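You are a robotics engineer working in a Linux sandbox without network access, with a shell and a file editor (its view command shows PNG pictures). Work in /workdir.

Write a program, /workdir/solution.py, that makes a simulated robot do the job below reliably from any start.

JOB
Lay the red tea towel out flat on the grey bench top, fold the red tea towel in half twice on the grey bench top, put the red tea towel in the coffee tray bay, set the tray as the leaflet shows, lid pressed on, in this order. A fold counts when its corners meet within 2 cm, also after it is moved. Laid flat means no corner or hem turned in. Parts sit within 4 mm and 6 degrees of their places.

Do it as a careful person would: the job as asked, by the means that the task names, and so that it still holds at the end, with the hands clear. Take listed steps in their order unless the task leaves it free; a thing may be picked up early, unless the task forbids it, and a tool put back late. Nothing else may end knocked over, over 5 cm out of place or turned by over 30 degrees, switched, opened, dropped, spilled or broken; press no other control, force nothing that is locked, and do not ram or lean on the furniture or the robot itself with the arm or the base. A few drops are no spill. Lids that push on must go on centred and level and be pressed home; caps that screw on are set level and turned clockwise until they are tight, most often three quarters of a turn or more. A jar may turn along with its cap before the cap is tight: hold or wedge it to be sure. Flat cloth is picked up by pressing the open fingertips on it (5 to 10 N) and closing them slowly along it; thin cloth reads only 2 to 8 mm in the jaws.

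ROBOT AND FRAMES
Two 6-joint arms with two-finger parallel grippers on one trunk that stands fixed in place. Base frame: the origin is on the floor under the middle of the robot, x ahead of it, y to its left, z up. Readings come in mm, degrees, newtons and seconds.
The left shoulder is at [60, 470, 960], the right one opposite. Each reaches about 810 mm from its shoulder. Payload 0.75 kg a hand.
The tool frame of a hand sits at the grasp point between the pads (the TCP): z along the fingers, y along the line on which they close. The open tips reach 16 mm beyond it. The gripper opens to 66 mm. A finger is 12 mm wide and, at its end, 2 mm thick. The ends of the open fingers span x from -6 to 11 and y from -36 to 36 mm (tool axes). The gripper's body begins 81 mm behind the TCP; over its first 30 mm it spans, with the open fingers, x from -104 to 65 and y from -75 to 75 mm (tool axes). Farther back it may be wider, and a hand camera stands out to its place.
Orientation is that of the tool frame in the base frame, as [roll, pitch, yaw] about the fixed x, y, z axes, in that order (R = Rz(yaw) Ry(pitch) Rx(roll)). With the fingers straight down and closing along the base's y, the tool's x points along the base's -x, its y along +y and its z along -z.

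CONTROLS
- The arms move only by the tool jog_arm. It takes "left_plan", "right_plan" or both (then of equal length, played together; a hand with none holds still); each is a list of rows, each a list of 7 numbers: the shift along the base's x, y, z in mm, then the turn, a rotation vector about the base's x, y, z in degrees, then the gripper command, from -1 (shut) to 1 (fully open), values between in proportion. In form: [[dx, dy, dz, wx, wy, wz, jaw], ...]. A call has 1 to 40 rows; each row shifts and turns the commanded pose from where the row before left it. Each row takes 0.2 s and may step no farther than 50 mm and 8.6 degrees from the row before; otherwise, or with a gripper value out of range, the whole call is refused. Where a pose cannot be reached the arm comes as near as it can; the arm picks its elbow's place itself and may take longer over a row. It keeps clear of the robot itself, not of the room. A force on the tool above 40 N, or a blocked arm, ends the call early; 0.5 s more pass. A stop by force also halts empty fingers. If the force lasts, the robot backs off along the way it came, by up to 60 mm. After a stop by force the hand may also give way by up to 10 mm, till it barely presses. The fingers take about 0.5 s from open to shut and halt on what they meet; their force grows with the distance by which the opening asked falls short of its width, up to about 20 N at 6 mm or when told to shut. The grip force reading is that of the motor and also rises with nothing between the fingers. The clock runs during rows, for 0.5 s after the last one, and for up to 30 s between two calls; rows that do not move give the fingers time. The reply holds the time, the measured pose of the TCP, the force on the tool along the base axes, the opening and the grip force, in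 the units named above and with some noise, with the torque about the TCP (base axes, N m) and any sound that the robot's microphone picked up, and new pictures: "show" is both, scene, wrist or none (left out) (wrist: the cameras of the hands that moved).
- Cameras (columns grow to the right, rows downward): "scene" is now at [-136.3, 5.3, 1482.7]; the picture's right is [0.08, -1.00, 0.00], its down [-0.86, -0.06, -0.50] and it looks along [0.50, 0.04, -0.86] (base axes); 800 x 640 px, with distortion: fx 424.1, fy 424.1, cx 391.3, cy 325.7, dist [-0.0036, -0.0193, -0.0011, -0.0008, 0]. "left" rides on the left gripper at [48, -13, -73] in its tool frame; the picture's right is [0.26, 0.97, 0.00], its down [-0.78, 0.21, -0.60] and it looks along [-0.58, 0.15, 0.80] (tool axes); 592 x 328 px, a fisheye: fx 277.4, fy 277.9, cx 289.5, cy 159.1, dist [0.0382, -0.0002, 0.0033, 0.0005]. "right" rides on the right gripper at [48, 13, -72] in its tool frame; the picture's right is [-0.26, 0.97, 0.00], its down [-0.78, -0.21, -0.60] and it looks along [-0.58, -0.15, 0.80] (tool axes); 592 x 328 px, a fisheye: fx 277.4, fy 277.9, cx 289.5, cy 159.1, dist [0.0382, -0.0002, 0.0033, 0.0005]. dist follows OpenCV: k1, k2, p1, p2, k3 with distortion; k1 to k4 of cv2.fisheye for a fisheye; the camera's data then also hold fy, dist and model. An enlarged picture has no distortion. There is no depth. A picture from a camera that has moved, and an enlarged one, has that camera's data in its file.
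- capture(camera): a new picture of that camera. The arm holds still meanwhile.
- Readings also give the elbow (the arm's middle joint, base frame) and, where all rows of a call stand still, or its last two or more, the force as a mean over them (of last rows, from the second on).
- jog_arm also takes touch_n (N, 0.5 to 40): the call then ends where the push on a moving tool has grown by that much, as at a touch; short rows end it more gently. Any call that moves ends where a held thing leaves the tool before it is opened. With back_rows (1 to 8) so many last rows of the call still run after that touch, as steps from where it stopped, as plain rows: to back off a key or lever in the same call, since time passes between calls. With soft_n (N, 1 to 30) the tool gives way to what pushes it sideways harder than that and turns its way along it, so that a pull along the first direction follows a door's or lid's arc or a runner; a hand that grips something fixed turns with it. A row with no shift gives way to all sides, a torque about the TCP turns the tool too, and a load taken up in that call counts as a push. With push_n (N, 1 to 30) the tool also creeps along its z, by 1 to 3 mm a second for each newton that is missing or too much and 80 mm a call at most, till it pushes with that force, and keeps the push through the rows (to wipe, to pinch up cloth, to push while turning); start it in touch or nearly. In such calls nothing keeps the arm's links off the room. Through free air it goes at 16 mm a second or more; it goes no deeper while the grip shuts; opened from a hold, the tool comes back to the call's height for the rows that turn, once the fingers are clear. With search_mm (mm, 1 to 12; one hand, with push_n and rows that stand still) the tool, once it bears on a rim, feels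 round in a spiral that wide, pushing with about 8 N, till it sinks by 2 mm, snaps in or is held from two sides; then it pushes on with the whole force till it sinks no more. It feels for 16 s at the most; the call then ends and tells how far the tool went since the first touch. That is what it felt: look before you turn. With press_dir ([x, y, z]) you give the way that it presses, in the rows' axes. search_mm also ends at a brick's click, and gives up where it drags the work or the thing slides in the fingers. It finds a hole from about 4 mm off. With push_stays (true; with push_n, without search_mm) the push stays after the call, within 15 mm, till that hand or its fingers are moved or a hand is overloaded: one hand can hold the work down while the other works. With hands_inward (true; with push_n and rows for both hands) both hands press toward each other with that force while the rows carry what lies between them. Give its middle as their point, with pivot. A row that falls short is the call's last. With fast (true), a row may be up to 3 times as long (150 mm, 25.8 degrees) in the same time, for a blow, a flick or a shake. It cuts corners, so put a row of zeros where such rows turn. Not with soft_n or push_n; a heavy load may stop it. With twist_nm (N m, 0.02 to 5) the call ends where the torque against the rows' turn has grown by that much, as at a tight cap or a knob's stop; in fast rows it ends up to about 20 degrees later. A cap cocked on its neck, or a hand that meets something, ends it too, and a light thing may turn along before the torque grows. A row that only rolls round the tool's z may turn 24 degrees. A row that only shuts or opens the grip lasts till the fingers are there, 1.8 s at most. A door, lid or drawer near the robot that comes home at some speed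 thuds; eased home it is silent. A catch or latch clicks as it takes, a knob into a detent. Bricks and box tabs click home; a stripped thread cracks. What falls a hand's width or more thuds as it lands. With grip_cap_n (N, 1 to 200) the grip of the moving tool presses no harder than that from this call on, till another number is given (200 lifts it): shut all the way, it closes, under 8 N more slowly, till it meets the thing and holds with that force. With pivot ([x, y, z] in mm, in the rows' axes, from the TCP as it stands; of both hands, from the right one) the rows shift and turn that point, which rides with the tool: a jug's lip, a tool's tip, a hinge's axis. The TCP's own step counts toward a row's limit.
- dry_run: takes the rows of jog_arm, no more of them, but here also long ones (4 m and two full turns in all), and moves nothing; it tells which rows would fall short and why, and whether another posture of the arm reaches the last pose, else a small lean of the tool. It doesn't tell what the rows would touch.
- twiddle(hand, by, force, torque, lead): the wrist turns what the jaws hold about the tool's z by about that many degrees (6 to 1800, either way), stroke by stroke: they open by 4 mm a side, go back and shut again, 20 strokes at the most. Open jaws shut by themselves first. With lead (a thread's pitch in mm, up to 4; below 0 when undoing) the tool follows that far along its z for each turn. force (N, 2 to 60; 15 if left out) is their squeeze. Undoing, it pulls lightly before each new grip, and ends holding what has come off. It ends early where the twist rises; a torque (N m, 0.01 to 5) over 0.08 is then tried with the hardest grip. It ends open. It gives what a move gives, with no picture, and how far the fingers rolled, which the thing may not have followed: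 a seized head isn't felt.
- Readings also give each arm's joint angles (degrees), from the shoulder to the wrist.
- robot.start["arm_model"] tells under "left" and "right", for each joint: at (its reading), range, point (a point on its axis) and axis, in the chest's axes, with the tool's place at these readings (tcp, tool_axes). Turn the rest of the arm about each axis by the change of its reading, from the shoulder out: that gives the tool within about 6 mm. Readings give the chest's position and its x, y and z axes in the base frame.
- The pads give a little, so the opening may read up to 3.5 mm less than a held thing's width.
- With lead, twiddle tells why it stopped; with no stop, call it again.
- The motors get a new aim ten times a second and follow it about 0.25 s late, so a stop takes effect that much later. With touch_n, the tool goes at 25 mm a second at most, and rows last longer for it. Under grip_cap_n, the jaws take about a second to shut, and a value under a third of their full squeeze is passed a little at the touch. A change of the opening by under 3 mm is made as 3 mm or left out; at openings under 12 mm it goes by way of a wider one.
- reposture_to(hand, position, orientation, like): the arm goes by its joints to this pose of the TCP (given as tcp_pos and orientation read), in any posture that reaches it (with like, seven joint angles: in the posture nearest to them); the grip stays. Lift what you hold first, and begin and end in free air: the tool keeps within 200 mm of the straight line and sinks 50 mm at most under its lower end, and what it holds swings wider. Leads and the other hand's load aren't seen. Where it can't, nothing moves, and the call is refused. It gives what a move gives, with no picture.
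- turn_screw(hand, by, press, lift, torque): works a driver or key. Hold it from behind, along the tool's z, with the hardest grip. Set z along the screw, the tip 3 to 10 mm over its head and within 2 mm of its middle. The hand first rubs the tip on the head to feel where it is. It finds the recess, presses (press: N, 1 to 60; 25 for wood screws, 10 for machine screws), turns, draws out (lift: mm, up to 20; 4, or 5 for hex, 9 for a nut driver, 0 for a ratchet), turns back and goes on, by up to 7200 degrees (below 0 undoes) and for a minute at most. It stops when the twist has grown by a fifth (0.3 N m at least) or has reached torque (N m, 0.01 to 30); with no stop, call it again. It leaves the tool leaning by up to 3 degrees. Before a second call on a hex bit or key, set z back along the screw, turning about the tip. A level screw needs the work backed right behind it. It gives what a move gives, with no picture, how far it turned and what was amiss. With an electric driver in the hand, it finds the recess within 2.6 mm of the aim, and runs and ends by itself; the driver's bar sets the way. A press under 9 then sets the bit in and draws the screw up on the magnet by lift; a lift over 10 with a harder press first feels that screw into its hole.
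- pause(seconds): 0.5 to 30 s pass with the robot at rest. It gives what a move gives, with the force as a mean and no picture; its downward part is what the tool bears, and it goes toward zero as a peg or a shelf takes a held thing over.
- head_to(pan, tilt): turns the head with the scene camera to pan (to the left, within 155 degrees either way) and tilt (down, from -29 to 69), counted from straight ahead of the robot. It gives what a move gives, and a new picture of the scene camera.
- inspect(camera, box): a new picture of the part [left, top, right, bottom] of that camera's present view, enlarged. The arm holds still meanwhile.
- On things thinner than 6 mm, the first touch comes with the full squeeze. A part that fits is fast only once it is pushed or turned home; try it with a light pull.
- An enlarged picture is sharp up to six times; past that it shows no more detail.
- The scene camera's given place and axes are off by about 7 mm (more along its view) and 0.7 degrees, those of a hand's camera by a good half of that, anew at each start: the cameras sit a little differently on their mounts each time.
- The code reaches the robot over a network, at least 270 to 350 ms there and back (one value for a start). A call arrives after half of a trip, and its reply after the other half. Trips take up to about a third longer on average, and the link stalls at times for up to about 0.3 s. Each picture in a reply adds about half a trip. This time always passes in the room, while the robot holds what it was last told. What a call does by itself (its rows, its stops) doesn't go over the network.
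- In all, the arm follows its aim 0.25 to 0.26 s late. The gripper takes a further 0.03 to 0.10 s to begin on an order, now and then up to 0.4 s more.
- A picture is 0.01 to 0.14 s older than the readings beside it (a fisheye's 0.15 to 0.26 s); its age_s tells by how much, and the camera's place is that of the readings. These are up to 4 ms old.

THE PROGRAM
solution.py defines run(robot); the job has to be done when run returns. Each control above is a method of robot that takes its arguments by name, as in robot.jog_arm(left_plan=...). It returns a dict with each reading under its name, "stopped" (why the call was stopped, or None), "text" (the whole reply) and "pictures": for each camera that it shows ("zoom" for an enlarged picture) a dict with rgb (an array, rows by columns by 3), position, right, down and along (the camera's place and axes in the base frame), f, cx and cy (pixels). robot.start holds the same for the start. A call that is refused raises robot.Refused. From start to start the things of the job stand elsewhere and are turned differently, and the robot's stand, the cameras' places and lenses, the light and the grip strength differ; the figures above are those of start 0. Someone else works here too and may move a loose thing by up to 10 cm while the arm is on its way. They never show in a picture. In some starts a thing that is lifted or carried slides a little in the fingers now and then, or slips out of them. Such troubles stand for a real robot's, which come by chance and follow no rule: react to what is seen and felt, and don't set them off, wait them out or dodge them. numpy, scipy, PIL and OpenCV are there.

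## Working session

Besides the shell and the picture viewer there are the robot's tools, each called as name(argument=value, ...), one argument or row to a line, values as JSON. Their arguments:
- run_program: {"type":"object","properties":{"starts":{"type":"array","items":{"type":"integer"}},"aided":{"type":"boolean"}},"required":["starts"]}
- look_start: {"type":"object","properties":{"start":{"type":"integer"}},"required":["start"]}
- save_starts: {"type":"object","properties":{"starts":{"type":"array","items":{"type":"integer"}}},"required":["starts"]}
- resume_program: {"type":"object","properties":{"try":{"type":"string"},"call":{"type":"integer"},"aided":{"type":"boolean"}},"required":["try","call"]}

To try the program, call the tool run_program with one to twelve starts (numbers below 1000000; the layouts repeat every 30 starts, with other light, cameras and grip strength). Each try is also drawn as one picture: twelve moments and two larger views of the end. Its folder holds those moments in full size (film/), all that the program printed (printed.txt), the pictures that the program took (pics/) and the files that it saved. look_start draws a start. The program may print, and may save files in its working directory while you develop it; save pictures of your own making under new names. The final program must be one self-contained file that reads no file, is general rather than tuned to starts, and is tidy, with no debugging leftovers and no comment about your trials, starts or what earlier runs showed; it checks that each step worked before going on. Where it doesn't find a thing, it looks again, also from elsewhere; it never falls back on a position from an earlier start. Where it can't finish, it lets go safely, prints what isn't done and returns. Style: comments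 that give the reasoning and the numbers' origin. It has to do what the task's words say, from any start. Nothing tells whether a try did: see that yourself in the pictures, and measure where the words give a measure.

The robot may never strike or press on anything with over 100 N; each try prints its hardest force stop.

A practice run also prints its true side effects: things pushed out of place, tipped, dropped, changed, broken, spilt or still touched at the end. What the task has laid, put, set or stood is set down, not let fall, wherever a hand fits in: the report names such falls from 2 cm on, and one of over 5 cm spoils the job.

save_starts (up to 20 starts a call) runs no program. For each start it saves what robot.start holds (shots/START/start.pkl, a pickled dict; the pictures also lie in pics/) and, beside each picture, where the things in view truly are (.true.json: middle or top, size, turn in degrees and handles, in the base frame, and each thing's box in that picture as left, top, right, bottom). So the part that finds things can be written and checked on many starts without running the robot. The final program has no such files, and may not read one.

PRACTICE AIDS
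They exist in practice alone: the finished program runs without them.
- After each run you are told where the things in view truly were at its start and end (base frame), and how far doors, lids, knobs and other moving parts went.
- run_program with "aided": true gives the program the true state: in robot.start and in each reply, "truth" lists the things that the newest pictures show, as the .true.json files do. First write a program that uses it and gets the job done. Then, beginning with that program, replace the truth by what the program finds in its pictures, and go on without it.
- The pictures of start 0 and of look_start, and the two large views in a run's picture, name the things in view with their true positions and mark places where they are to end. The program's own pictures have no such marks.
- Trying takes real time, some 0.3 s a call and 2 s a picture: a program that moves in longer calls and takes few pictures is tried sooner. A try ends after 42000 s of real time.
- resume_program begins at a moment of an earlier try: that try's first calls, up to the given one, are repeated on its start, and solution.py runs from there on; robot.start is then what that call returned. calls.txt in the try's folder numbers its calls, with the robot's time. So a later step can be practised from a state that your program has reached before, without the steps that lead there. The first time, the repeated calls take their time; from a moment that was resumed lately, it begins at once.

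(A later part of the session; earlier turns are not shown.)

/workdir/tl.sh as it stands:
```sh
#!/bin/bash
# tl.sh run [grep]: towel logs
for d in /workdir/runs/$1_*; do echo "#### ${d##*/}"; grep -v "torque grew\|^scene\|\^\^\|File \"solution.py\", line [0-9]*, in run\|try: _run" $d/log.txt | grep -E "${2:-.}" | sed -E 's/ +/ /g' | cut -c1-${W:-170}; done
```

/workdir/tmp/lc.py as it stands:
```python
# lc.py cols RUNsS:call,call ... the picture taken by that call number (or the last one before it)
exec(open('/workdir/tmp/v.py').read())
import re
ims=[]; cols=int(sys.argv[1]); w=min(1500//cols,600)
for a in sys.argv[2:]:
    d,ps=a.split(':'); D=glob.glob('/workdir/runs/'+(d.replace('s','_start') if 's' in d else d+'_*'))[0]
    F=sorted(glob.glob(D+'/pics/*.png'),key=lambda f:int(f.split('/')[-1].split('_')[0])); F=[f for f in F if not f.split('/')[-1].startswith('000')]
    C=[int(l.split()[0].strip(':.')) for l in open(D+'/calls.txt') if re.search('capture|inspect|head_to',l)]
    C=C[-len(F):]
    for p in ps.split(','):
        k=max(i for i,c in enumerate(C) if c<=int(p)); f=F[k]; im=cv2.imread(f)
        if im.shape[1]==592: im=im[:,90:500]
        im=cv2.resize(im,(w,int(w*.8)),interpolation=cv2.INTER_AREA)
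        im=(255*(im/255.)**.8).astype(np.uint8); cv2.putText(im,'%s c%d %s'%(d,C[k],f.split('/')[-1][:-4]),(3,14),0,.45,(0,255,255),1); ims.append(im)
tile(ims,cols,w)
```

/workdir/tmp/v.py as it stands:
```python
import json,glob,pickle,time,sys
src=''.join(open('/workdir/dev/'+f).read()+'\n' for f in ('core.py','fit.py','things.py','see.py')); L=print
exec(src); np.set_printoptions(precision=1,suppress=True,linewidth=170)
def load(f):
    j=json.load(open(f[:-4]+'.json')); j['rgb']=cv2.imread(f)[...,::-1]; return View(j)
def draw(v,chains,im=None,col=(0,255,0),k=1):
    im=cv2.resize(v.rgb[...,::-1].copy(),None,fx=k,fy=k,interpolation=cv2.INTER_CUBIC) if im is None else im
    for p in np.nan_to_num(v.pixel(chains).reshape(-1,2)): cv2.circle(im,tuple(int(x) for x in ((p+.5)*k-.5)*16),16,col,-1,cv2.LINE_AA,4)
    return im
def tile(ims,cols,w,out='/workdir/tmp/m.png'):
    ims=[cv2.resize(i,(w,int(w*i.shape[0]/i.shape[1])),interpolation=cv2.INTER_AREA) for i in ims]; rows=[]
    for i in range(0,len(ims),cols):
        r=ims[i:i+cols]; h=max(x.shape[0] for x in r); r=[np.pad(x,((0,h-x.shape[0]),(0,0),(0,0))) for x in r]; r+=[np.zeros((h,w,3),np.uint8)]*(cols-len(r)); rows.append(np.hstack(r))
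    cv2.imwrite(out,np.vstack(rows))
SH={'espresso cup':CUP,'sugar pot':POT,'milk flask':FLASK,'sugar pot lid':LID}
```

```bash
cd /workdir && sed -n '/^def far_corners/,/^def roll_crease/p' dev/old166/fold.py; grep -n "def let_down" -A8 dev/old166/fold.py; for r in 160 161 162 163 165 166; do grep -H "FOLD2\|MAX" runs/${r}_*/log.txt | grep "FOLD2" | sed -E 's/ +/ /g; s/runs.//; s/.log.txt//' | cut -c1-120; done; python3 tmp/lc.py 4 167s15:296,297,298,299,300,301,302,303,304,305,311,312 
```

```text
def far_corners(bot, hems, guess, ahead, width):
    """For each hand the corner on which it is to lay its own, and the heading of that end."""
    end, ahead = find_end(bot.zoom(at_height(guess - 50 * toward(ahead), BENCH), 150 + width / 2.5), guess, ahead, width)
    v = toward(ahead + 90)
    return {arm: Hem(end + arm.side * width / 2 * v, -arm.side * v, -toward(ahead), hem.along - 1, 24)
            for arm, hem in hems.items()}, ahead


def come_down(bot, pair, corners, ahead, lean, steps, reach=20):
    """Bring each hand toward its corner by steps of (mm short, height), aiming anew by its own camera between them."""
    Rs = {arm: pair.pose(arm, at_height(corner.corner, BENCH + 22), ahead, lean)[1] for arm, corner in corners.items()}
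    for k, (short, height) in enumerate(steps):
        if k:
            L('   aim',*[corner.align(arm.look(), reach)[:2] for arm, corner in corners.items()])
        bot.move({arm: [(at_height(corner.grasp - short * toward(ahead), BENCH + height) - Rs[arm] @ TIPS, Rs[arm])]
                  for arm, corner in corners.items()}, step=9)
        keep(*corners)
    L('   lean',*[(a.R[:,2]@about_z(ahead))[:2]*57.3 for a in corners])


def roll_crease(bot, corners, mapped, ahead, half):
44:def let_down(bot, arms, ahead):
45-    """Open and leave with a forward stroke, which lays down the flap that stood in the jaws."""
46-    bot.move({arm: [(arm.p, None)] for arm in arms}, width=30)
47-    bot.call("pause", seconds=0.5)
48-    bot.move({arm: [reaching(arm, arm.tips + on * toward(ahead) + up * UP, arm.R) for on, up in ((14, 6), (34, 12), (40, 60))]
49-              for arm in arms}, step=9)
50-    park(bot, *arms)
51-
52-
160_start32:75 FOLD2 UV (0 0 1) (14 -12 4) (24 -2 1) (-4 -1 2) top 19 MAX 28
161_start32:76 FOLD2 UV (0 0 1) (10 13 7) (20 3 1) (-5 -1 2) top 26 MAX 25
162_start32:67 FOLD2 UV (0 0 1) (-16 2 7) (-6 3 4) (-4 -1 2) top 18 MAX 17
163_start35:364 FOLD2 UV (0 0 1) (3 10 11) (6 4 12) (-5 -1 12) top 28 MAX 14
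163_start36:280 FOLD2 UV (3 -2 5) (-35 -23 11) (0 0 1) (-17 -12 6) top 43 MAX 44
163_start37:442 FOLD2 UV (-1 3 5) (0 0 1) (-13 -13 1) (-4 1 6) top 36 MAX 20
163_start49:370 FOLD2 UV (0 0 1) (-15 25 6) (7 17 3) (-17 9 12) top 24 MAX 29
163_start50:363 FOLD2 UV (42 -36 4) (0 0 3) (39 -56 9) (43 -69 5) top 55 MAX 81
163_start51:329 FOLD2 UV (0 0 1) (-165 138 11) (-5 40 4) (-17 35 4) top 27 MAX 216
163_start51:643 FOLD2 UV (7 13 6) (-18 7 13) (0 0 3) (-12 7 16) top 18 MAX 27
163_start53:296 FOLD2 UV (0 0 1) (-13 -4 6) (1 -5 5) (-2 -9 1) top 21 MAX 14
163_start54:442 FOLD2 UV (0 0 1) (-54 10 39) (7 8 3) (-1 3 3) top 39 MAX 71
163_start55:315 FOLD2 UV (3 2 2) (8 9 6) (5 9 7) (0 0 1) top 18 MAX 13
163_start56:282 FOLD2 UV (-10 -5 2) (-2 8 3) (-141 81 50) (0 0 1) top 57 MAX 170
163_start57:286 FOLD2 UV (0 0 1) (0 30 12) (-52 102 3) (-3 47 4) top 35 MAX 115
166_start26:532 FOLD2 t=1044 UV (0 0 1) (-18 -12 6) (-10 -5 4) (-2 -4 3) top 21 MAX 22
166_start27:604 FOLD2 t=1124 UV (69 -49 9) (69 -51 4) (70 -51 6) (0 0 3) top 39 MAX 87
166_start28:301 FOLD2 t=578 UV (-1 8 3) (2 -6 3) (-8 -9 3) (0 0 1) top 21 MAX 18
166_start41:375 FOLD2 t=724 UV (12 29 3) (-161 172 30) (-10 -3 2) (0 0 1) top 40 MAX 237
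```

View /workdir/tmp/m.png

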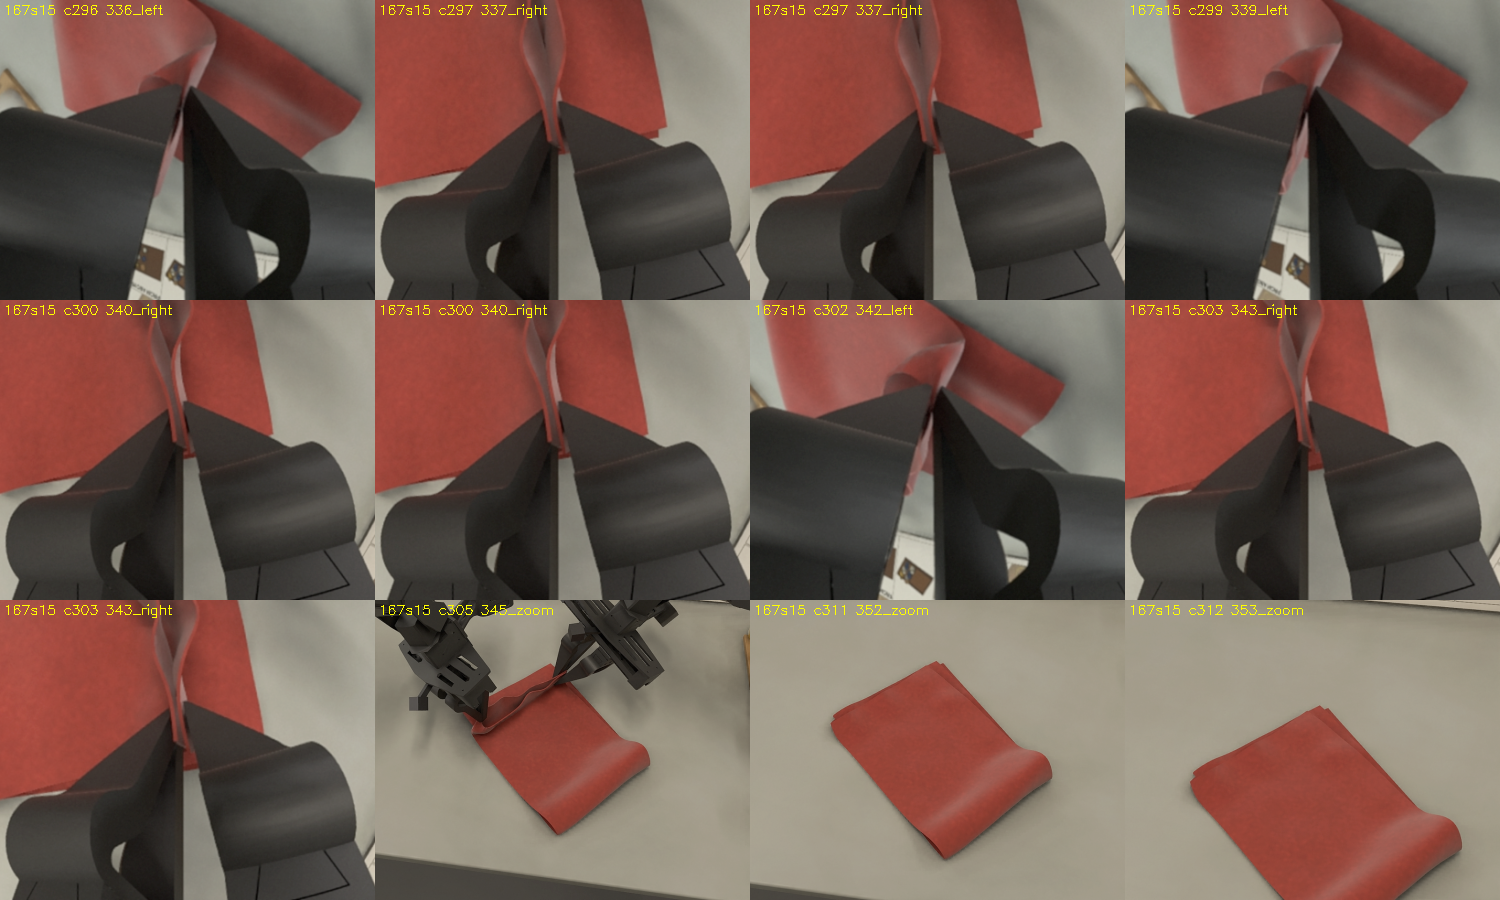

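```bash
cd /workdir && W=130 ./tl.sh 167 "trace|scooped" | sed 's/floor /f/; s/entry /e/' ; cat tmp/lc.py
```

```text
#### 167_start12
191 trace r [-26. 24.9] f740 e104 off -4 end 29 30: 40,0 40,0 32,0 23,0 w 2.5
213 trace l [ 13. -15.] f749 e290 off 18 end 10 36: 40,20 40,18 40,14 40,8 16,17 w 1.8
492 trace r [-23.6 23.4] f740 e108 off -4 end 30 30: 40,0 40,0 31,0 27,5 w 2.2
512 trace l [1.1 5. ] f750 e310 off 31 end 23 26: 40,39 40,31 40,23 20,28 w 1.7
#### 167_start13
176 trace r [-21.2 12.7] f748 e117 off -4 end 23 22: 40,30 40,32 40,30 22,23 w 1.6
198 trace l [-17.8 -11.3] f744 e291 off 18 end 10 32: 40,30 40,29 40,26 40,26 29,28 w 1.6
490 trace r [-7. -2.] f748 e130 off -4 end 10 30: 40,0 40,0 40,0 40,0 17,1 w 0.0
510 trace r [-30. 1.] f748 e127 off -4 end 23 30: 40,0 40,0 40,0 24,0 w 0.0
532 trace r [-37. 5.] f789 e123 off -4 end 10 30: 40,0 40,0 40,0 40,0 26,0 w 0.0
534 UNDONE t=1051 a corner could not be scooped up 
#### 167_start14
180 trace r [-15. 11.] f744 e119 off -4 end 23 29: 40,23 40,29 40,23 18,33 w 1.8
202 trace l [-13. 6.] f748 e312 off 35 end 10 31: 40,33 40,32 40,26 40,26 23,20 w 1.9
#### 167_start15
191 trace r [ -4.2 -22. ] f744 e150 off 0 end 30 27: 40,28 40,29 31,31 22,31 w 1.6
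215 trace l [ -5.1 -11.9] f746 e290 off 13 end -3 33: 40,25 40,23 40,29 40,25 40,23 20,25 w 1.9
777 trace r [-2. -0.] f744 e133 off 0 end 30 30: 40,23 40,29 31,23 29,24 w 1.8
799 trace l [-11. -1.1] f746 e302 off 25 end 10 27: 40,26 40,31 40,34 40,29 19,29 w 1.8
#### 167_start16
282 trace r [-20. -0.7] f743 e132 off -4 end 36 22: 40,36 40,24 20,25 w 1.9
304 trace l [-14. 3.2] f746 e306 off 34 end 18 22: 40,45 40,35 40,25 30,15 26,16 w 1.9
363 trace r [-11. -0.9] f743 e127 off -1 end 23 29: 40,23 40,30 40,25 26,29 w 1.7
385 trace l [ 8. -1.1] f746 e303 off 13 end 10 24: 40,32 40,34 40,21 40,26 16,16 w 1.7
672 trace r [-18. 1.9] f743 e128 off -2 end 23 30: 40,0 40,1 40,1 25,0 w 0.0
692 trace r [-32. 2.9] f742 e127 off 1 end 23 31: 40,0 40,0 40,0 22,7 w 1.9
714 trace l [9. 9.] f745 e313 off 14 end 10 28: 40,32 40,31 40,26 40,20 25,25 w 1.9
#### 167_start2
180 trace r [-26.8 24.2] f740 e107 off -4 end 36 30: 40,0 40,0 27,0 w 0.0
196 trace r [-45.8 32.3] f756 e98 off -4 end 49 30: 40,0 18,3 w 0.0
218 trace r [-41.6 58.3] f799 e85 off -4 end 10 30: 40,2 40,2 40,4 40,8 24,4 w 0.0
220 UNDONE t=437 a corner could not be scooped up 
407 trace r [-28.2 19.7] f740 e112 off -4 end 36 30: 40,0 40,0 23,25 w 0.0
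429 trace r [-43.3 28.6] f786 e103 off -4 end 10 30: 40,21 40,24 40,23 40,18 23,21 w 0.0
451 trace r [-42.3 32.6] f799 e98 off -4 end 10 30: 40,0 40,6 40,3 40,12 26,4 w 0.0
453 UNDONE t=870 a corner could not be scooped up 
#### 167_start3
169 trace r [1.1 5. ] f742 e126 off 10 end 31 34: 40,22 40,22 30,27 25,20 w 1.8
187 trace l [ 1.5 37. ] f744 e340 off 34 end 36 24: 40,40 40,33 23,24 w 1.8
607 trace r [-4. 6.] f741 e123 off 13 end 31 34: 40,23 40,23 30,4 22,27 w 0.0
625 trace r [-20. 7.] f743 e123 off 8 end 43 33: 40,19 31,23 27,16 w 0.0
645 trace r [-33. 8.] f742 e121 off 8 end 30 33: 40,25 40,27 31,0 25,6 w 0.0
647 UNDONE t=1272 a corner could not be scooped up 
#### 167_start4
159 trace r [-30. 5.7] f740 e126 off -4 end 36 20: 40,40 40,28 24,25 w 1.8
183 trace l [-13.8 -27.1] f745 e277 off 19 end 3 36: 40,22 40,16 40,16 40,18 32,17 24,17 w 1.6
471 trace r [-35.9 -6.5] f740 e135 off -4 end 27 30: 40,27 40,25 34,23 24,3 w 1.8
497 trace l [-15.5 -35.2] f746 e267 off 18 end -11 34: 40,11 40,26 40,27 40,22 40,29 33,25 25,22 w 1.8
743 trace r [-29.9 -12.4] f741 e137 off -4 end 26 30: 40,28 40,25 35,27 27,0 w 2.0
#### 167_start5
178 trace r [ -3.1 -14. ] f742 e142 off 6 end 23 32: 40,24 40,24 40,22 20,31 w 1.4
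204 trace l [0.1 9. ] f745 e312 off 3 end -16 32: 40,18 40,16 40,14 40,9 40,1 40,1 21,1 w 0.0
226 trace l [-7.8 31.1] f744 e335 off 13 end 10 34: 40,23 40,23 40,15 40,14 26,18 w 2.0
286 trace r [-15.1 -17.9] f742 e148 off 9 end 36 22: 40,33 40,34 24,30 w 1.8
306 trace l [-2. -5.] f745 e301 off 22 end 23 34: 40,31 40,27 40,28 29,27 w 1.4
626 trace r [-14. -14.] f742 e144 off 12 end 36 28: 40,31 40,31 24,29 w 1.8
644 trace l [-19. 15.] f745 e319 off 35 end 36 28: 40,36 40,32 28,20 w 1.8
#### 167_start6
302 trace r [-9. 8.] f746 e120 off -4 end 23 30: 40,18 40,25 40,26 20,35 w 1.6
326 trace l [14. -2.9] f745 e302 off 15 end 3 28: 40,35 40,18 40,24 40,25 32,21 25,14 w 0.0
348 trace l [-22. 5.9] f744 e310 off 29 end 18 33: 40,31 40,30 40,25 30,24 26,25 w 1.8
592 trace r [ 7.3 11.8] f747 e118 off -4 end 23 29: 40,25 40,29 40,28 28,30 w 1.8
614 trace l [14.8 -7.4] f745 e298 off 4 end 15 28: 40,32 40,26 40,25 33,20 24,23 w 1.6
676 trace r [0.9 9. ] f746 e119 off -2 end 23 30: 40,19 40,21 40,17 20,24 w 1.8
702 trace l [ 7. -2.9] f744 e299 off 23 end -2 37: 40,17 40,23 40,20 40,17 30,13 32,22 24,22 w 1.8
#### 167_start7
260 trace r [-10.8 31.1] f749 e99 off -3 end 23 30: 40,0 40,0 40,0 25,1 w 0.0
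280 trace r [-21.7 37.2] f749 e93 off -4 end 23 30: 40,0 40,0 40,0 24,0 w 0.0
300 trace r [-33.7 38.2] f762 e92 off -4 end 38 30: 40,0 31,0 30,0 26,0 w 0.0
302 UNDONE t=592 a corner could not be scooped up 
453 trace r [-7.6 23.1] f750 e108 off -4 end 23 29: 40,13 40,29 40,27 24,28 w 1.6
473 trace l [7.1 4.9] f740 e309 off 26 end 23 24: 40,32 40,35 40,30 26,22 w 1.6
747 trace r [-12.1 23. ] f749 e108 off -4 end 23 30: 40,14 40,28 40,23 21,31 w 1.6
#### 167_start9
187 trace r [17. 9.9] f748 e121 off -4 end 23 30: 40,14 40,20 40,27 29,28 w 1.6
209 trace l [-4. 5.] f741 e312 off 35 end 10 37: 40,31 40,24 40,21 40,22 27,24 w 1.6
704 trace r [17. -8.] f748 e137 off -4 end 17 27: 40,22 40,31 40,27 31,26 25,25 w 1.2
730 trace l [-7. -3.] f741 e302 off 31 end -11 37: 40,30 40,23 40,18 40,22 40,13 33,16 27,21 w 1.8
790 trace r [-15.8 18.2] f748 e111 off -4 end 29 24: 40,29 40,33 32,26 26,27 w 1.8
814 trace l [-5.1 -7.9] f741 e297 off 33 end 2 30: 40,35 40,30 40,23 40,27 33,18 29,21 w 1.6
# lc.py cols RUNsS:call,call ... the picture taken by that call number (or the last one before it)
exec(open('/workdir/tmp/v.py').read())
import re
ims=[]; cols=int(sys.argv[1]); w=min(1500//cols,600)
for a in sys.argv[2:]:
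    d,ps=a.split(':'); D=glob.glob('/workdir/runs/'+(d.replace('s','_start') if 's' in d else d+'_*'))[0]
    F=sorted(glob.glob(D+'/pics/*.png'),key=lambda f:int(f.split('/')[-1].split('_')[0])); F=[f for f in F if not f.split('/')[-1].startswith('000')]
    C=[int(l.split()[0].strip(':.')) for l in open(D+'/calls.txt') if re.search('capture|inspect|head_to',l)]
    C=C[-len(F):]
    for p in ps.split(','):
        k=max(i for i,c in enumerate(C) if c<=int(p)); f=F[k]; im=cv2.imread(f)
        if im.shape[1]==592: im=im[:,90:500]
        im=cv2.resize(im,(w,int(w*.8)),interpolation=cv2.INTER_AREA)
        im=(255*(im/255.)**.8).astype(np.uint8); cv2.putText(im,'%s c%d %s'%(d,C[k],f.split('/')[-1][:-4]),(3,14),0,.45,(0,255,255),1); ims.append(im)
tile(ims,cols,w)
```

```bash
cd /workdir && for s in 2 13 7 3 12 16; do echo "# $s"; grep -B8 "trace r" runs/167_start$s/log.txt | grep "HOLD l a0\|trace r\|DRAGGED\|l shift" | sed -E 's/ +/ /g' | cut -c1-100; done; sed -n 150,181p runs/167_start2/calls.txt | cut -c1-80
```

```text
# 2
148 DRAGGED t=316 608,-194,1 636,183,2 368,195,4 364,-198,1 top 28 open 0.84
 l shift [0. 0.] level -1.2 z 744
 HOLD l a0 d47 w 2.8 f 10
180 trace r [-26.8 24.2] floor 740 entry 107 off -4 end 36 30: 40,0 40,0 27,0 w 0.0
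196 trace r [-45.8 32.3] floor 756 entry 98 off -4 end 49 30: 40,0 18,3 w 0.0
218 trace r [-41.6 58.3] floor 799 entry 85 off -4 end 10 30: 40,2 40,2 40,4 40,8 24,4 w 0.0
375 DRAGGED t=748 612,-210,4 639,166,1 361,192,1 364,-203,1 top 19 open 0.88
 l shift [0. 0.] level -1.0 z 744
 HOLD l a0 d47 w 3.5 f 5
407 trace r [-28.2 19.7] floor 740 entry 112 off -4 end 36 30: 40,0 40,0 23,25 w 0.0
429 trace r [-43.3 28.6] floor 786 entry 103 off -4 end 10 30: 40,21 40,24 40,23 40,18 23,21 w 0.0
451 trace r [-42.3 32.6] floor 799 entry 98 off -4 end 10 30: 40,0 40,6 40,3 40,12 26,4 w 0.0
# 13
142 DRAGGED t=292 347,-182,4 343,210,1 624,213,1 613,-160,3 top 24 open 0.91
 l shift [0. 0.] level 0.7 z 742
 HOLD l a0 d47 w 2.5 f 22
176 trace r [-21.2 12.7] floor 748 entry 117 off -4 end 23 22: 40,30 40,32 40,30 22,23 w 1.6
456 DRAGGED t=917 347,210,1 351,-179,1 606,-187,1 630,188,1 top 24 open 0.90
 l shift [0. 0.] level 0.7 z 742
 HOLD l a0 d47 w 2.5 f 22
490 trace r [-7. -2.] floor 748 entry 130 off -4 end 10 30: 40,0 40,0 40,0 40,0 17,1 w 0.0
510 trace r [-30. 1.] floor 748 entry 127 off -4 end 23 30: 40,0 40,0 40,0 24,0 w 0.0
532 trace r [-37. 5.] floor 789 entry 123 off -4 end 10 30: 40,0 40,0 40,0 40,0 26,0 w 0.0
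# 7
228 DRAGGED t=463 613,-201,1 558,182,18 363,188,5 356,-206,4 top 22 open 0.85
 l shift [0. 0.] level 4.5 z 738
 HOLD l a0 d47 w 2.5 f 24
260 trace r [-10.8 31.1] floor 749 entry 99 off -3 end 23 30: 40,0 40,0 40,0 25,1 w 0.0
280 trace r [-21.7 37.2] floor 749 entry 93 off -4 end 23 30: 40,0 40,0 40,0 24,0 w 0.0
300 trace r [-33.7 38.2] floor 762 entry 92 off -4 end 38 30: 40,0 31,0 30,0 26,0 w 0.0
419 DRAGGED t=832 645,168,2 614,-203,3 353,-215,1 358,181,1 top 24 open 0.91
 l shift [0. 0.] level 4.6 z 738
 HOLD l a0 d47 w 10.8 f 23
453 trace r [-7.6 23.1] floor 750 entry 108 off -4 end 23 29: 40,13 40,29 40,27 24,28 w 1.6
715 DRAGGED t=1398 646,169,2 612,-217,1 361,-214,1 361,179,1 top 31 open 0.91
 l shift [0. 0.] level 4.7 z 738
 HOLD l a0 d47 w 3.0 f 7
747 trace r [-12.1 23. ] floor 749 entry 108 off -4 end 23 30: 40,14 40,28 40,23 21,31 w 1.6
# 3
137 DRAGGED t=295 371,-211,4 377,184,1 628,176,1 657,-202,7 top 19 open 0.89
 l shift [0. 0.] level -0.1 z 743
 HOLD l a0 d47 w 2.2 f 14
169 trace r [1.1 5. ] floor 742 entry 126 off 10 end 31 34: 40,22 40,22 30,27 25,20 w 1.8
575 DRAGGED t=1145 375,180,1 373,-205,1 580,-223,2 612,168,1 top 37 open 0.74
 l shift [0. 0.] level -0.1 z 743
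 HOLD l a0 d47 w 2.9 f 8
607 trace r [-4. 6.] floor 741 entry 123 off 13 end 31 34: 40,23 40,23 30,4 22,27 w 0.0
625 trace r [-20. 7.] floor 743 entry 123 off 8 end 43 33: 40,19 31,23 27,16 w 0.0
645 trace r [-33. 8.] floor 742 entry 121 off 8 end 30 33: 40,25 40,27 31,0 25,6 w 0.0
# 12
159 DRAGGED t=342 653,269,1 657,-114,1 361,-126,1 360,270,1 top 5 open 0.99
 l shift [0. 0.] level 2.5 z 743
 HOLD l a0 d47 w 2.7 f 33
191 trace r [-26. 24.9] floor 740 entry 104 off -4 end 29 30: 40,0 40,0 32,0 23,0 w 2.5
460 DRAGGED t=936 622,-127,1 625,253,20 366,269,1 359,-125,1 top 20 open 0.87
 l shift [0. 0.] level 2.4 z 743
 HOLD l a0 d47 w 9.7 f 31
492 trace r [-23.6 23.4] floor 740 entry 108 off -4 end 30 30: 40,0 40,0 31,0 27,5 w 2.2
# 16
252 DRAGGED t=522 347,268,8 355,-106,1 622,-141,1 604,234,10 top 20 open 0.94
 l shift [0. 0.] level 2.5 z 741
 HOLD l a0 d47 w 2.5 f 10
282 trace r [-20. -0.7] floor 743 entry 132 off -4 end 36 22: 40,36 40,24 20,25 w 1.9
332 DRAGGED t=684 645,276,3 639,-112,16 353,-123,4 352,264,1 top 16 open 1.00
 l shift [0. 0.] level 2.8 z 741
 HOLD l a0 d47 w 2.7 f 10
363 trace r [-11. -0.9] floor 743 entry 127 off -1 end 23 29: 40,23 40,30 40,25 26,29 w 1.7
641 DRAGGED t=1259 352,263,1 351,-129,1 640,-128,2 641,244,11 top 11 open 0.98
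 l shift [0. 0.] level 2.4 z 741
 HOLD l a0 d47 w 2.7 f 9
672 trace r [-18. 1.9] floor 743 entry 128 off -2 end 23 30: 40,0 40,1 40,1 25,0 w 0.0
692 trace r [-32. 2.9] floor 742 entry 127 off 1 end 23 31: 40,0 40,0 40,0 22,7 w 1.9
150 323.3 s capture
151 323.8 s capture
152 325.6 s jog_arm
153 327.6 s jog_arm
154 331.0 s jog_arm
155 333.3 s jog_arm
156 333.6 s capture
157 335.0 s jog_arm
158 336.1 s jog_arm
159 337.2 s jog_arm
160 338.5 s jog_arm
161 348.0 s jog_arm
162 349.6 s jog_arm
163 350.0 s capture
164 351.8 s jog_arm
165 358.2 s jog_arm
166 358.6 s capture
167 359.1 s capture
168 361.1 s jog_arm
169 363.5 s jog_arm
170 363.9 s capture
171 366.5 s jog_arm
172 369.1 s jog_arm
173 371.4 s jog_arm
174 372.4 s jog_arm
175 372.7 s capture
176 374.4 s jog_arm
177 374.7 s capture
178 376.1 s jog_arm
179 376.4 s capture
180 379.4 s jog_arm
181 380.9 s jog_arm
```

```bash
cd /workdir && python3 tmp/lc.py 5 167s2:163,167,170,175,179 167s13:471,473,476,481,489 167s7:243,245,248,253,259 167s3:590,592,595,600,606 167s14:163,165,168,173,179
```

```text
(no output)
```

View /workdir/tmp/m.png

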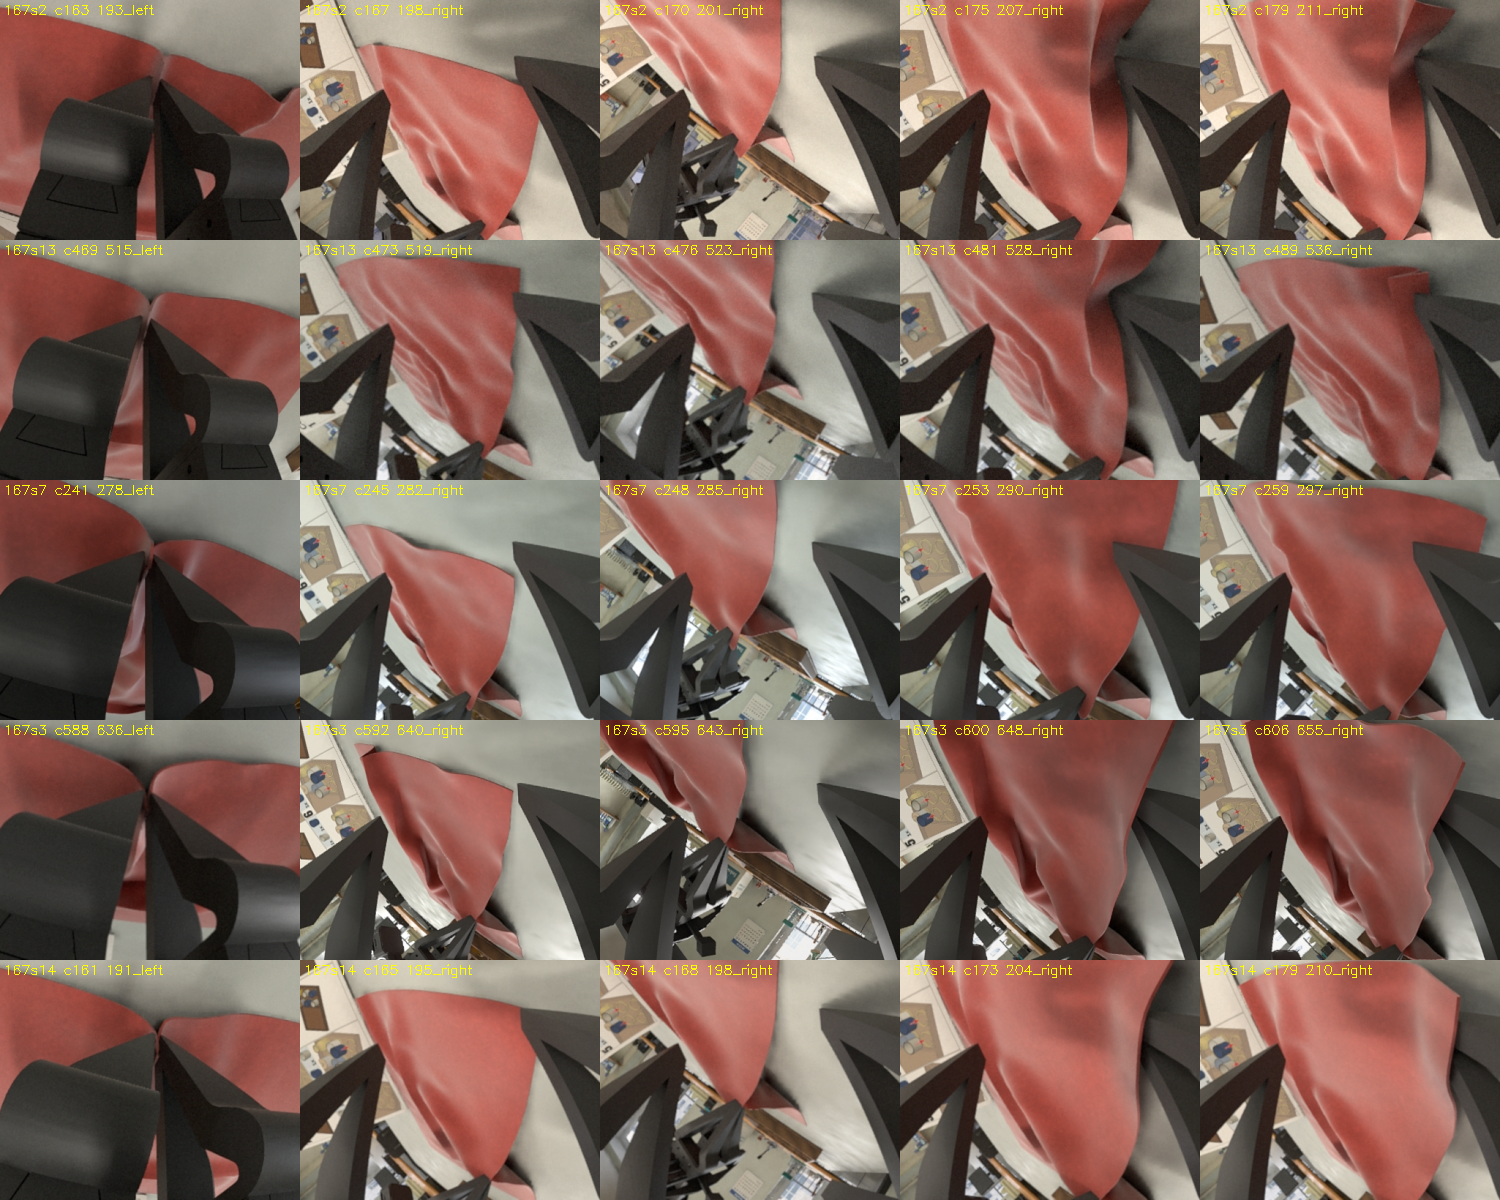

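```bash
cd /workdir && W=120 ./tl.sh 167 "catch|triangle|   tip|UNDONE|LONG HEM" | awk '/^####/{p=($2~/start(9|13|15|16|2)$/)} p' | sed -E 's/\.[0-9]?([] ])/\1/g; s/true d//; s/triangle t=[0-9]*//'
```

```text
#### 167_start13
47 catch r [ 310 14 1178] len 162 w 1  [160 175 177 194]
83 catch l [ 361 -16 1072] len 409 w 1  [ 47 232 330 423]
90  368,-7,3 547,270,45 368,98,6 519,-210,18 top 49 open 0.53
 tip [384 109] ang 94 blunt 4 d 338 shows 0.99
 tip [386 2] ang 91 blunt 1 d 297 shows 0.42
119 LONG HEM 236.4
273 UNDONE t=521 the near hem does not lie free 
319 catch r [ 310 44 1165] len 256 w 1  [211 212 265 281]
326 UNDONE t=636 the towel left the fingers 
368 catch r [ 324 65 1165] len 174 w 1  [ 10 44 140 212]
395 catch l [ 406 -30 1066] len 414 w 2  [ 36 263 322 428]
402  551,277,30 382,-12,1 538,-225,7 366,71,3 top 44 open 0.56
 tip [389 92] ang 104 blunt 11 d 321 shows 0.88
433 LONG HEM 862.6
534 UNDONE t=1051 a corner could not be scooped up 
558 catch r [ 355 -32 1119] len 279 w 0  [149 183 287 307]
578 catch r [ 372 -9 1126] len 283 w 0  [151 184 288 310]
598 catch r [ 354 -5 1131] len 277 w 1  [141 172 285 302]
621 catch l [ 354 -76 1054] len 434 w 0  [ 38 231 366 446]
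645 catch l [ 354 -66 1035] len 444 w 0  [ 27 240 377 457]
669 catch l [ 366 -66 1049] len 432 w 2  [ 43 230 363 428]
676  551,257,39 400,-22,1 536,-200,52 435,128,6 top 60 open 0.44
676 UNDONE t=1278 no tip of the triangle lies free 
700 catch r [ 334 6 1038] len 442 w 1  [ 4 239 360 465]
707  548,259,38 408,-43,1 537,-208,42 458,47,1 top 52 open 0.45
707 UNDONE t=1345 no tip of the triangle lies free 
733 catch l [ 306 -31 1058] len 422 w 1  [ 42 241 339 446]
740  533,277,28 386,-24,1 538,-207,40 378,126,3 top 49 open 0.51
 tip [398 139] ang 93 blunt 3 d 357 shows 0.44
740 UNDONE t=1413 no tip of the triangle lies free 
766 catch l [ 333 23 1053] len 425 w 2  [ 41 236 344 442]
773  546,274,45 396,-14,1 537,-208,43 364,120,3 top 50 open 0.51
 tip [383 133] ang 93 blunt 4 d 360 shows 0.55
773 UNDONE t=1481 no tip of the triangle lies free 
#### 167_start15
41 catch r [ 315 37 1174] len 209 w 3  [ 45 65 182 235]
75 catch l [ 342 6 1144] len 344 w 1  [ 36 231 264 359]
98 catch r [ 360 -4 1062] len 418 w 1  [ 21 260 354 451]
105  337,-68,7 566,227,42 375,61,1 549,-258,19 top 49 open 0.55
 tip [381 64] ang 89 blunt 2 d 328 shows 1.00
 tip [345 -63] ang 97 blunt 2 d 348 shows 0.57
136 LONG HEM 283.2
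312 UNDONE t=620 the corners do not meet 
365 catch r [219 48 990 ] len 492 w 0  [ 82 183 280 334]
395 catch r [219 48 990 ] len 490 w 0  [ 85 187 285 339]
425 catch r [221 52 990 ] len 490 w 0  [ 82 183 282 335]
455 catch r [217 45 990 ] len 489 w 0  [ 84 186 287 339]
457 UNDONE t=804 two opposite corners could not be caught 
491 catch r [215 44 990 ] len 492 w 0  [ 84 185 285 338]
521 catch r [217 46 990 ] len 493 w 0  [ 85 188 288 341]
545 catch r [ 291 -2 1184 ] len 297 w 1  [ 82 184 285 336]
570 catch l [ 416 -14 1061] len 418 w 1  [ 40 246 355 446]
577  483,30,2 578,-245,47 359,-74,1 546,241,39 top 53 open 0.51
 tip [365 -71] ang 90 blunt 2 d 342 shows 0.99
609 LONG HEM 1055.6
622 UNDONE t=1085 the near hem does not lie free 
672 catch r [ 376 -0 1099] len 254 w 2  [148 197 259 267]
697 catch l [ 374 12 1060] len 429 w 1  [ 21 242 347 453]
704  363,-90,1 542,236,52 356,82,3 545,-232,43 top 53 open 0.53
 tip [364 86] ang 93 blunt 2 d 355 shows 0.52
 tip [370 -89] ang 91 blunt 2 d 356 shows 0.99
720 LONG HEM 1275.4
#### 167_start16
41 catch r [ 362 -17 1180] len 161 w 1  [112 141 175 178]
77 catch l [ 341 16 1108] len 375 w 2  [ 21 21 375 380]
100 catch r [ 371 -16 1109] len 372 w 2  [ 23 133 356 388]
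125 catch l [ 388 -5 1103] len 377 w 2  [ 21 22 365 392]
150 catch r [ 347 0 1111] len 369 w 2  [ 35 117 353 386]
175 catch l [ 373 -24 1081] len 399 w 2  [ 27 144 373 392]
179 UNDONE t=361 two opposite corners could not be caught 
205 catch r [ 339 37 1048] len 432 w 1  [ 7 236 353 450]
212  561,279,37 393,-14,1 561,-165,39 371,157,3 top 52 open 0.52
 tip [382 159] ang 91 blunt 2 d 350 shows 0.99
 tip [391 -27] ang 109 blunt 7 d 360 shows 0.60
229 LONG HEM 464.8
484 UNDONE t=952 the corners do not meet 
526 catch l [ 387 -14 1163] len 299 w 1  [102 198 284 324]
559 catch r [220 44 990 ] len 486 w 0  [ 14 243 346 446]
583 catch r [ 413 -12 1059] len 420 w 1  [ 14 248 351 450]
590  368,127,1 544,-135,71 395,-25,2 548,303,30 top 71 open 0.51
 tip [379 126] ang 95 blunt 2 d 326 shows 0.62
 tip [404 -23] ang 89 blunt 2 d 352 shows 0.99
618 LONG HEM 1203.0
#### 167_start2
39 catch r [ 316 15 1176] len 163 w 1  [ 34 121 165 171]
77 catch l [ 433 -45 1106] len 364 w 1  [132 256 317 395]
102 catch r [ 371 59 1031] len 451 w 2  [ 17 256 376 457]
109  364,-85,1 543,247,40 360,66,3 541,-250,25 top 50 open 0.52
 tip [357 69] ang 92 blunt 2 d 342 shows 0.50
 tip [363 -83] ang 93 blunt 2 d 353 shows 1.00
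125 LONG HEM 259.5
220 UNDONE t=437 a corner could not be scooped up 
244 catch r [ 335 10 1150] len 292 w 2  [165 173 300 305]
271 catch l [ 451 -33 1164] len 288 w 1  [ 38 48 249 300]
296 catch r [ 342 62 1132] len 352 w 1  [126 197 341 358]
329 catch l [ 373 -17 1026 ] len 450 w 1  [ 24 270 365 467]
336  544,-249,38 353,73,10 537,232,55 350,-59,1 top 55 open 0.55
 tip [346 76] ang 91 blunt 9 d 355 shows 0.99
 tip [347 -56] ang 91 blunt 1 d 339 shows 0.46
352 LONG HEM 692.0
453 UNDONE t=870 a corner could not be scooped up 
479 catch r [ 385 5 1095] len 301 w 2  [160 174 317 320]
508 catch l [ 414 18 1148] len 297 w 2  [ 25 35 284 289]
533 catch r [ 303 -14 1161] len 319 w 0  [144 147 319 326]
553 catch r [ 364 -8 1132] len 319 w 0  [121 150 323 325]
575 catch r [ 305 -88 1159] len 322 w 0  [130 146 323 325]
595 catch r [ 358 -14 1139 ] len 318 w 0  [122 153 325 326]
597 UNDONE t=1100 two opposite corners could not be caught 
621 catch r [ 339 -54 1153 ] len 321 w 1  [120 154 313 328]
628 UNDONE t=1164 the towel left the fingers 
674 catch r [ 305 16 1143] len 234 w 1  [ 32 83 149 243]
701 catch l [ 378 99 1023] len 459 w 0  [ 30 234 363 457]
731 catch l [ 436 -27 1044] len 437 w 1  [ 27 240 368 465]
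738  384,79,1 530,-252,38 357,-68,1 537,213,60 top 60 open 0.50
 tip [381 83] ang 90 blunt 1 d 343 shows 0.97
 tip [355 -65] ang 89 blunt 2 d 342 shows 0.59
756 LONG HEM 1399.2
#### 167_start9
41 catch r [ 320 -6 1170] len 171 w 1  [ 11 89 143 199]
77 catch l [ 368 99 1108 ] len 372 w 0  [ 39 250 322 437]
107 catch l [ 429 -35 1070] len 411 w 1  [ 31 258 330 444]
114  370,70,1 535,-241,51 352,-86,1 539,228,59 top 59 open 0.53
 tip [371 73] ang 92 blunt 0 d 341 shows 0.44
 tip [352 -83 ] ang 93 blunt 2 d 359 shows 0.99
130 LONG HEM 240.2
302 UNDONE t=568 the corners do not meet 
354 catch r [ 345 -43 1134 ] len 233 w 0  [ 84 89 264 265]
374 catch r [ 362 -2 1125] len 239 w 3  [ 86 90 256 263]
407 catch l [ 372 35 1172] len 309 w 0  [ 29 41 333 336]
437 catch l [ 384 34 1162 ] len 319 w 2  [ 20 34 341 342]
460 catch r [ 335 -58 1133] len 346 w 0  [ 27 41 348 357]
490 catch r [ 355 -10 1142] len 339 w 2  [ 26 41 352 360]
521 catch l [ 357 -4 1149] len 332 w 0  [ 53 57 336 349]
551 catch l [ 402 16 1144 ] len 337 w 1  [ 49 58 351 352]
582 catch r [ 305 -15 1097] len 388 w 1  [ 23 187 351 413]
607 catch l [ 399 39 1052] len 428 w 1  [ 36 252 340 455]
614  542,-234,48 339,58,1 544,233,45 323,-70,3 top 57 open 0.56
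 tip [339 61] ang 89 blunt 2 d 349 shows 1.00
 tip [323 -66 ] ang 91 blunt 2 d 362 shows 0.54
645 LONG HEM 1129.3
```

```bash
cd /workdir && python3 tmp/lc.py 5 167s15:340,344,346,348,360 167s16:534,538,540,542,554 167s13:237,252,259,264,273 167s3:389,412,417,422,426 167s15:579,608,613,618,622; grep -A7 "^237 *CHECK" runs/167_start13/log.txt | cut -c1-150;  grep -A9 "^547 *CHECK" runs/167_start12/log.txt | cut -c1-150
```

```text
237    CHECK 16 true 13 (12 5 z0) 2,3 1,6 14,1
   STOP 245 stopped in row 15 (left hand): the torque grew by the amount asked; the commanded pose is now the me
   STOP 249 stopped in row 13 (right hand): the torque grew by the amount asked; the commanded pose is now the m
     l shift [0. 0.] level 1.1 z 743
     r shift [0. 0.] level -1.0 z 740
     HOLD l a0 d47 w 3.4 f 19 (14 -2 10) (17 -14 -14)
     HOLD r a0 d47 w 3.0 f 22 (28 -28 2) (23 -31 -8)
260 UNFOLD 491.9
547    CHECK 61 true 68 (7 66 z13) 0,60 0,34 11,0
   STOP 555 stopped in row 19 (left hand): the torque grew by the amount asked; the commanded pose is now the me
   STOP 559 stopped in row 12 (right hand): the torque grew by the amount asked; the commanded pose is now the m
     l shift [0. 0.] level 3.5 z 743
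     r shift [0. 0.] level -2.3 z 741
     HOLD l a0 d47 w 3.9 f 33 (20 -28 -23) (6 9 58)
     HOLD r a0 d47 w 4.9 f 21 (30 -30 -18) (32 4 24)
571 UNFOLD 1127.9
   BITE l 264 -10 5 57 93
   BITE r 258 -5 32 23 62
```

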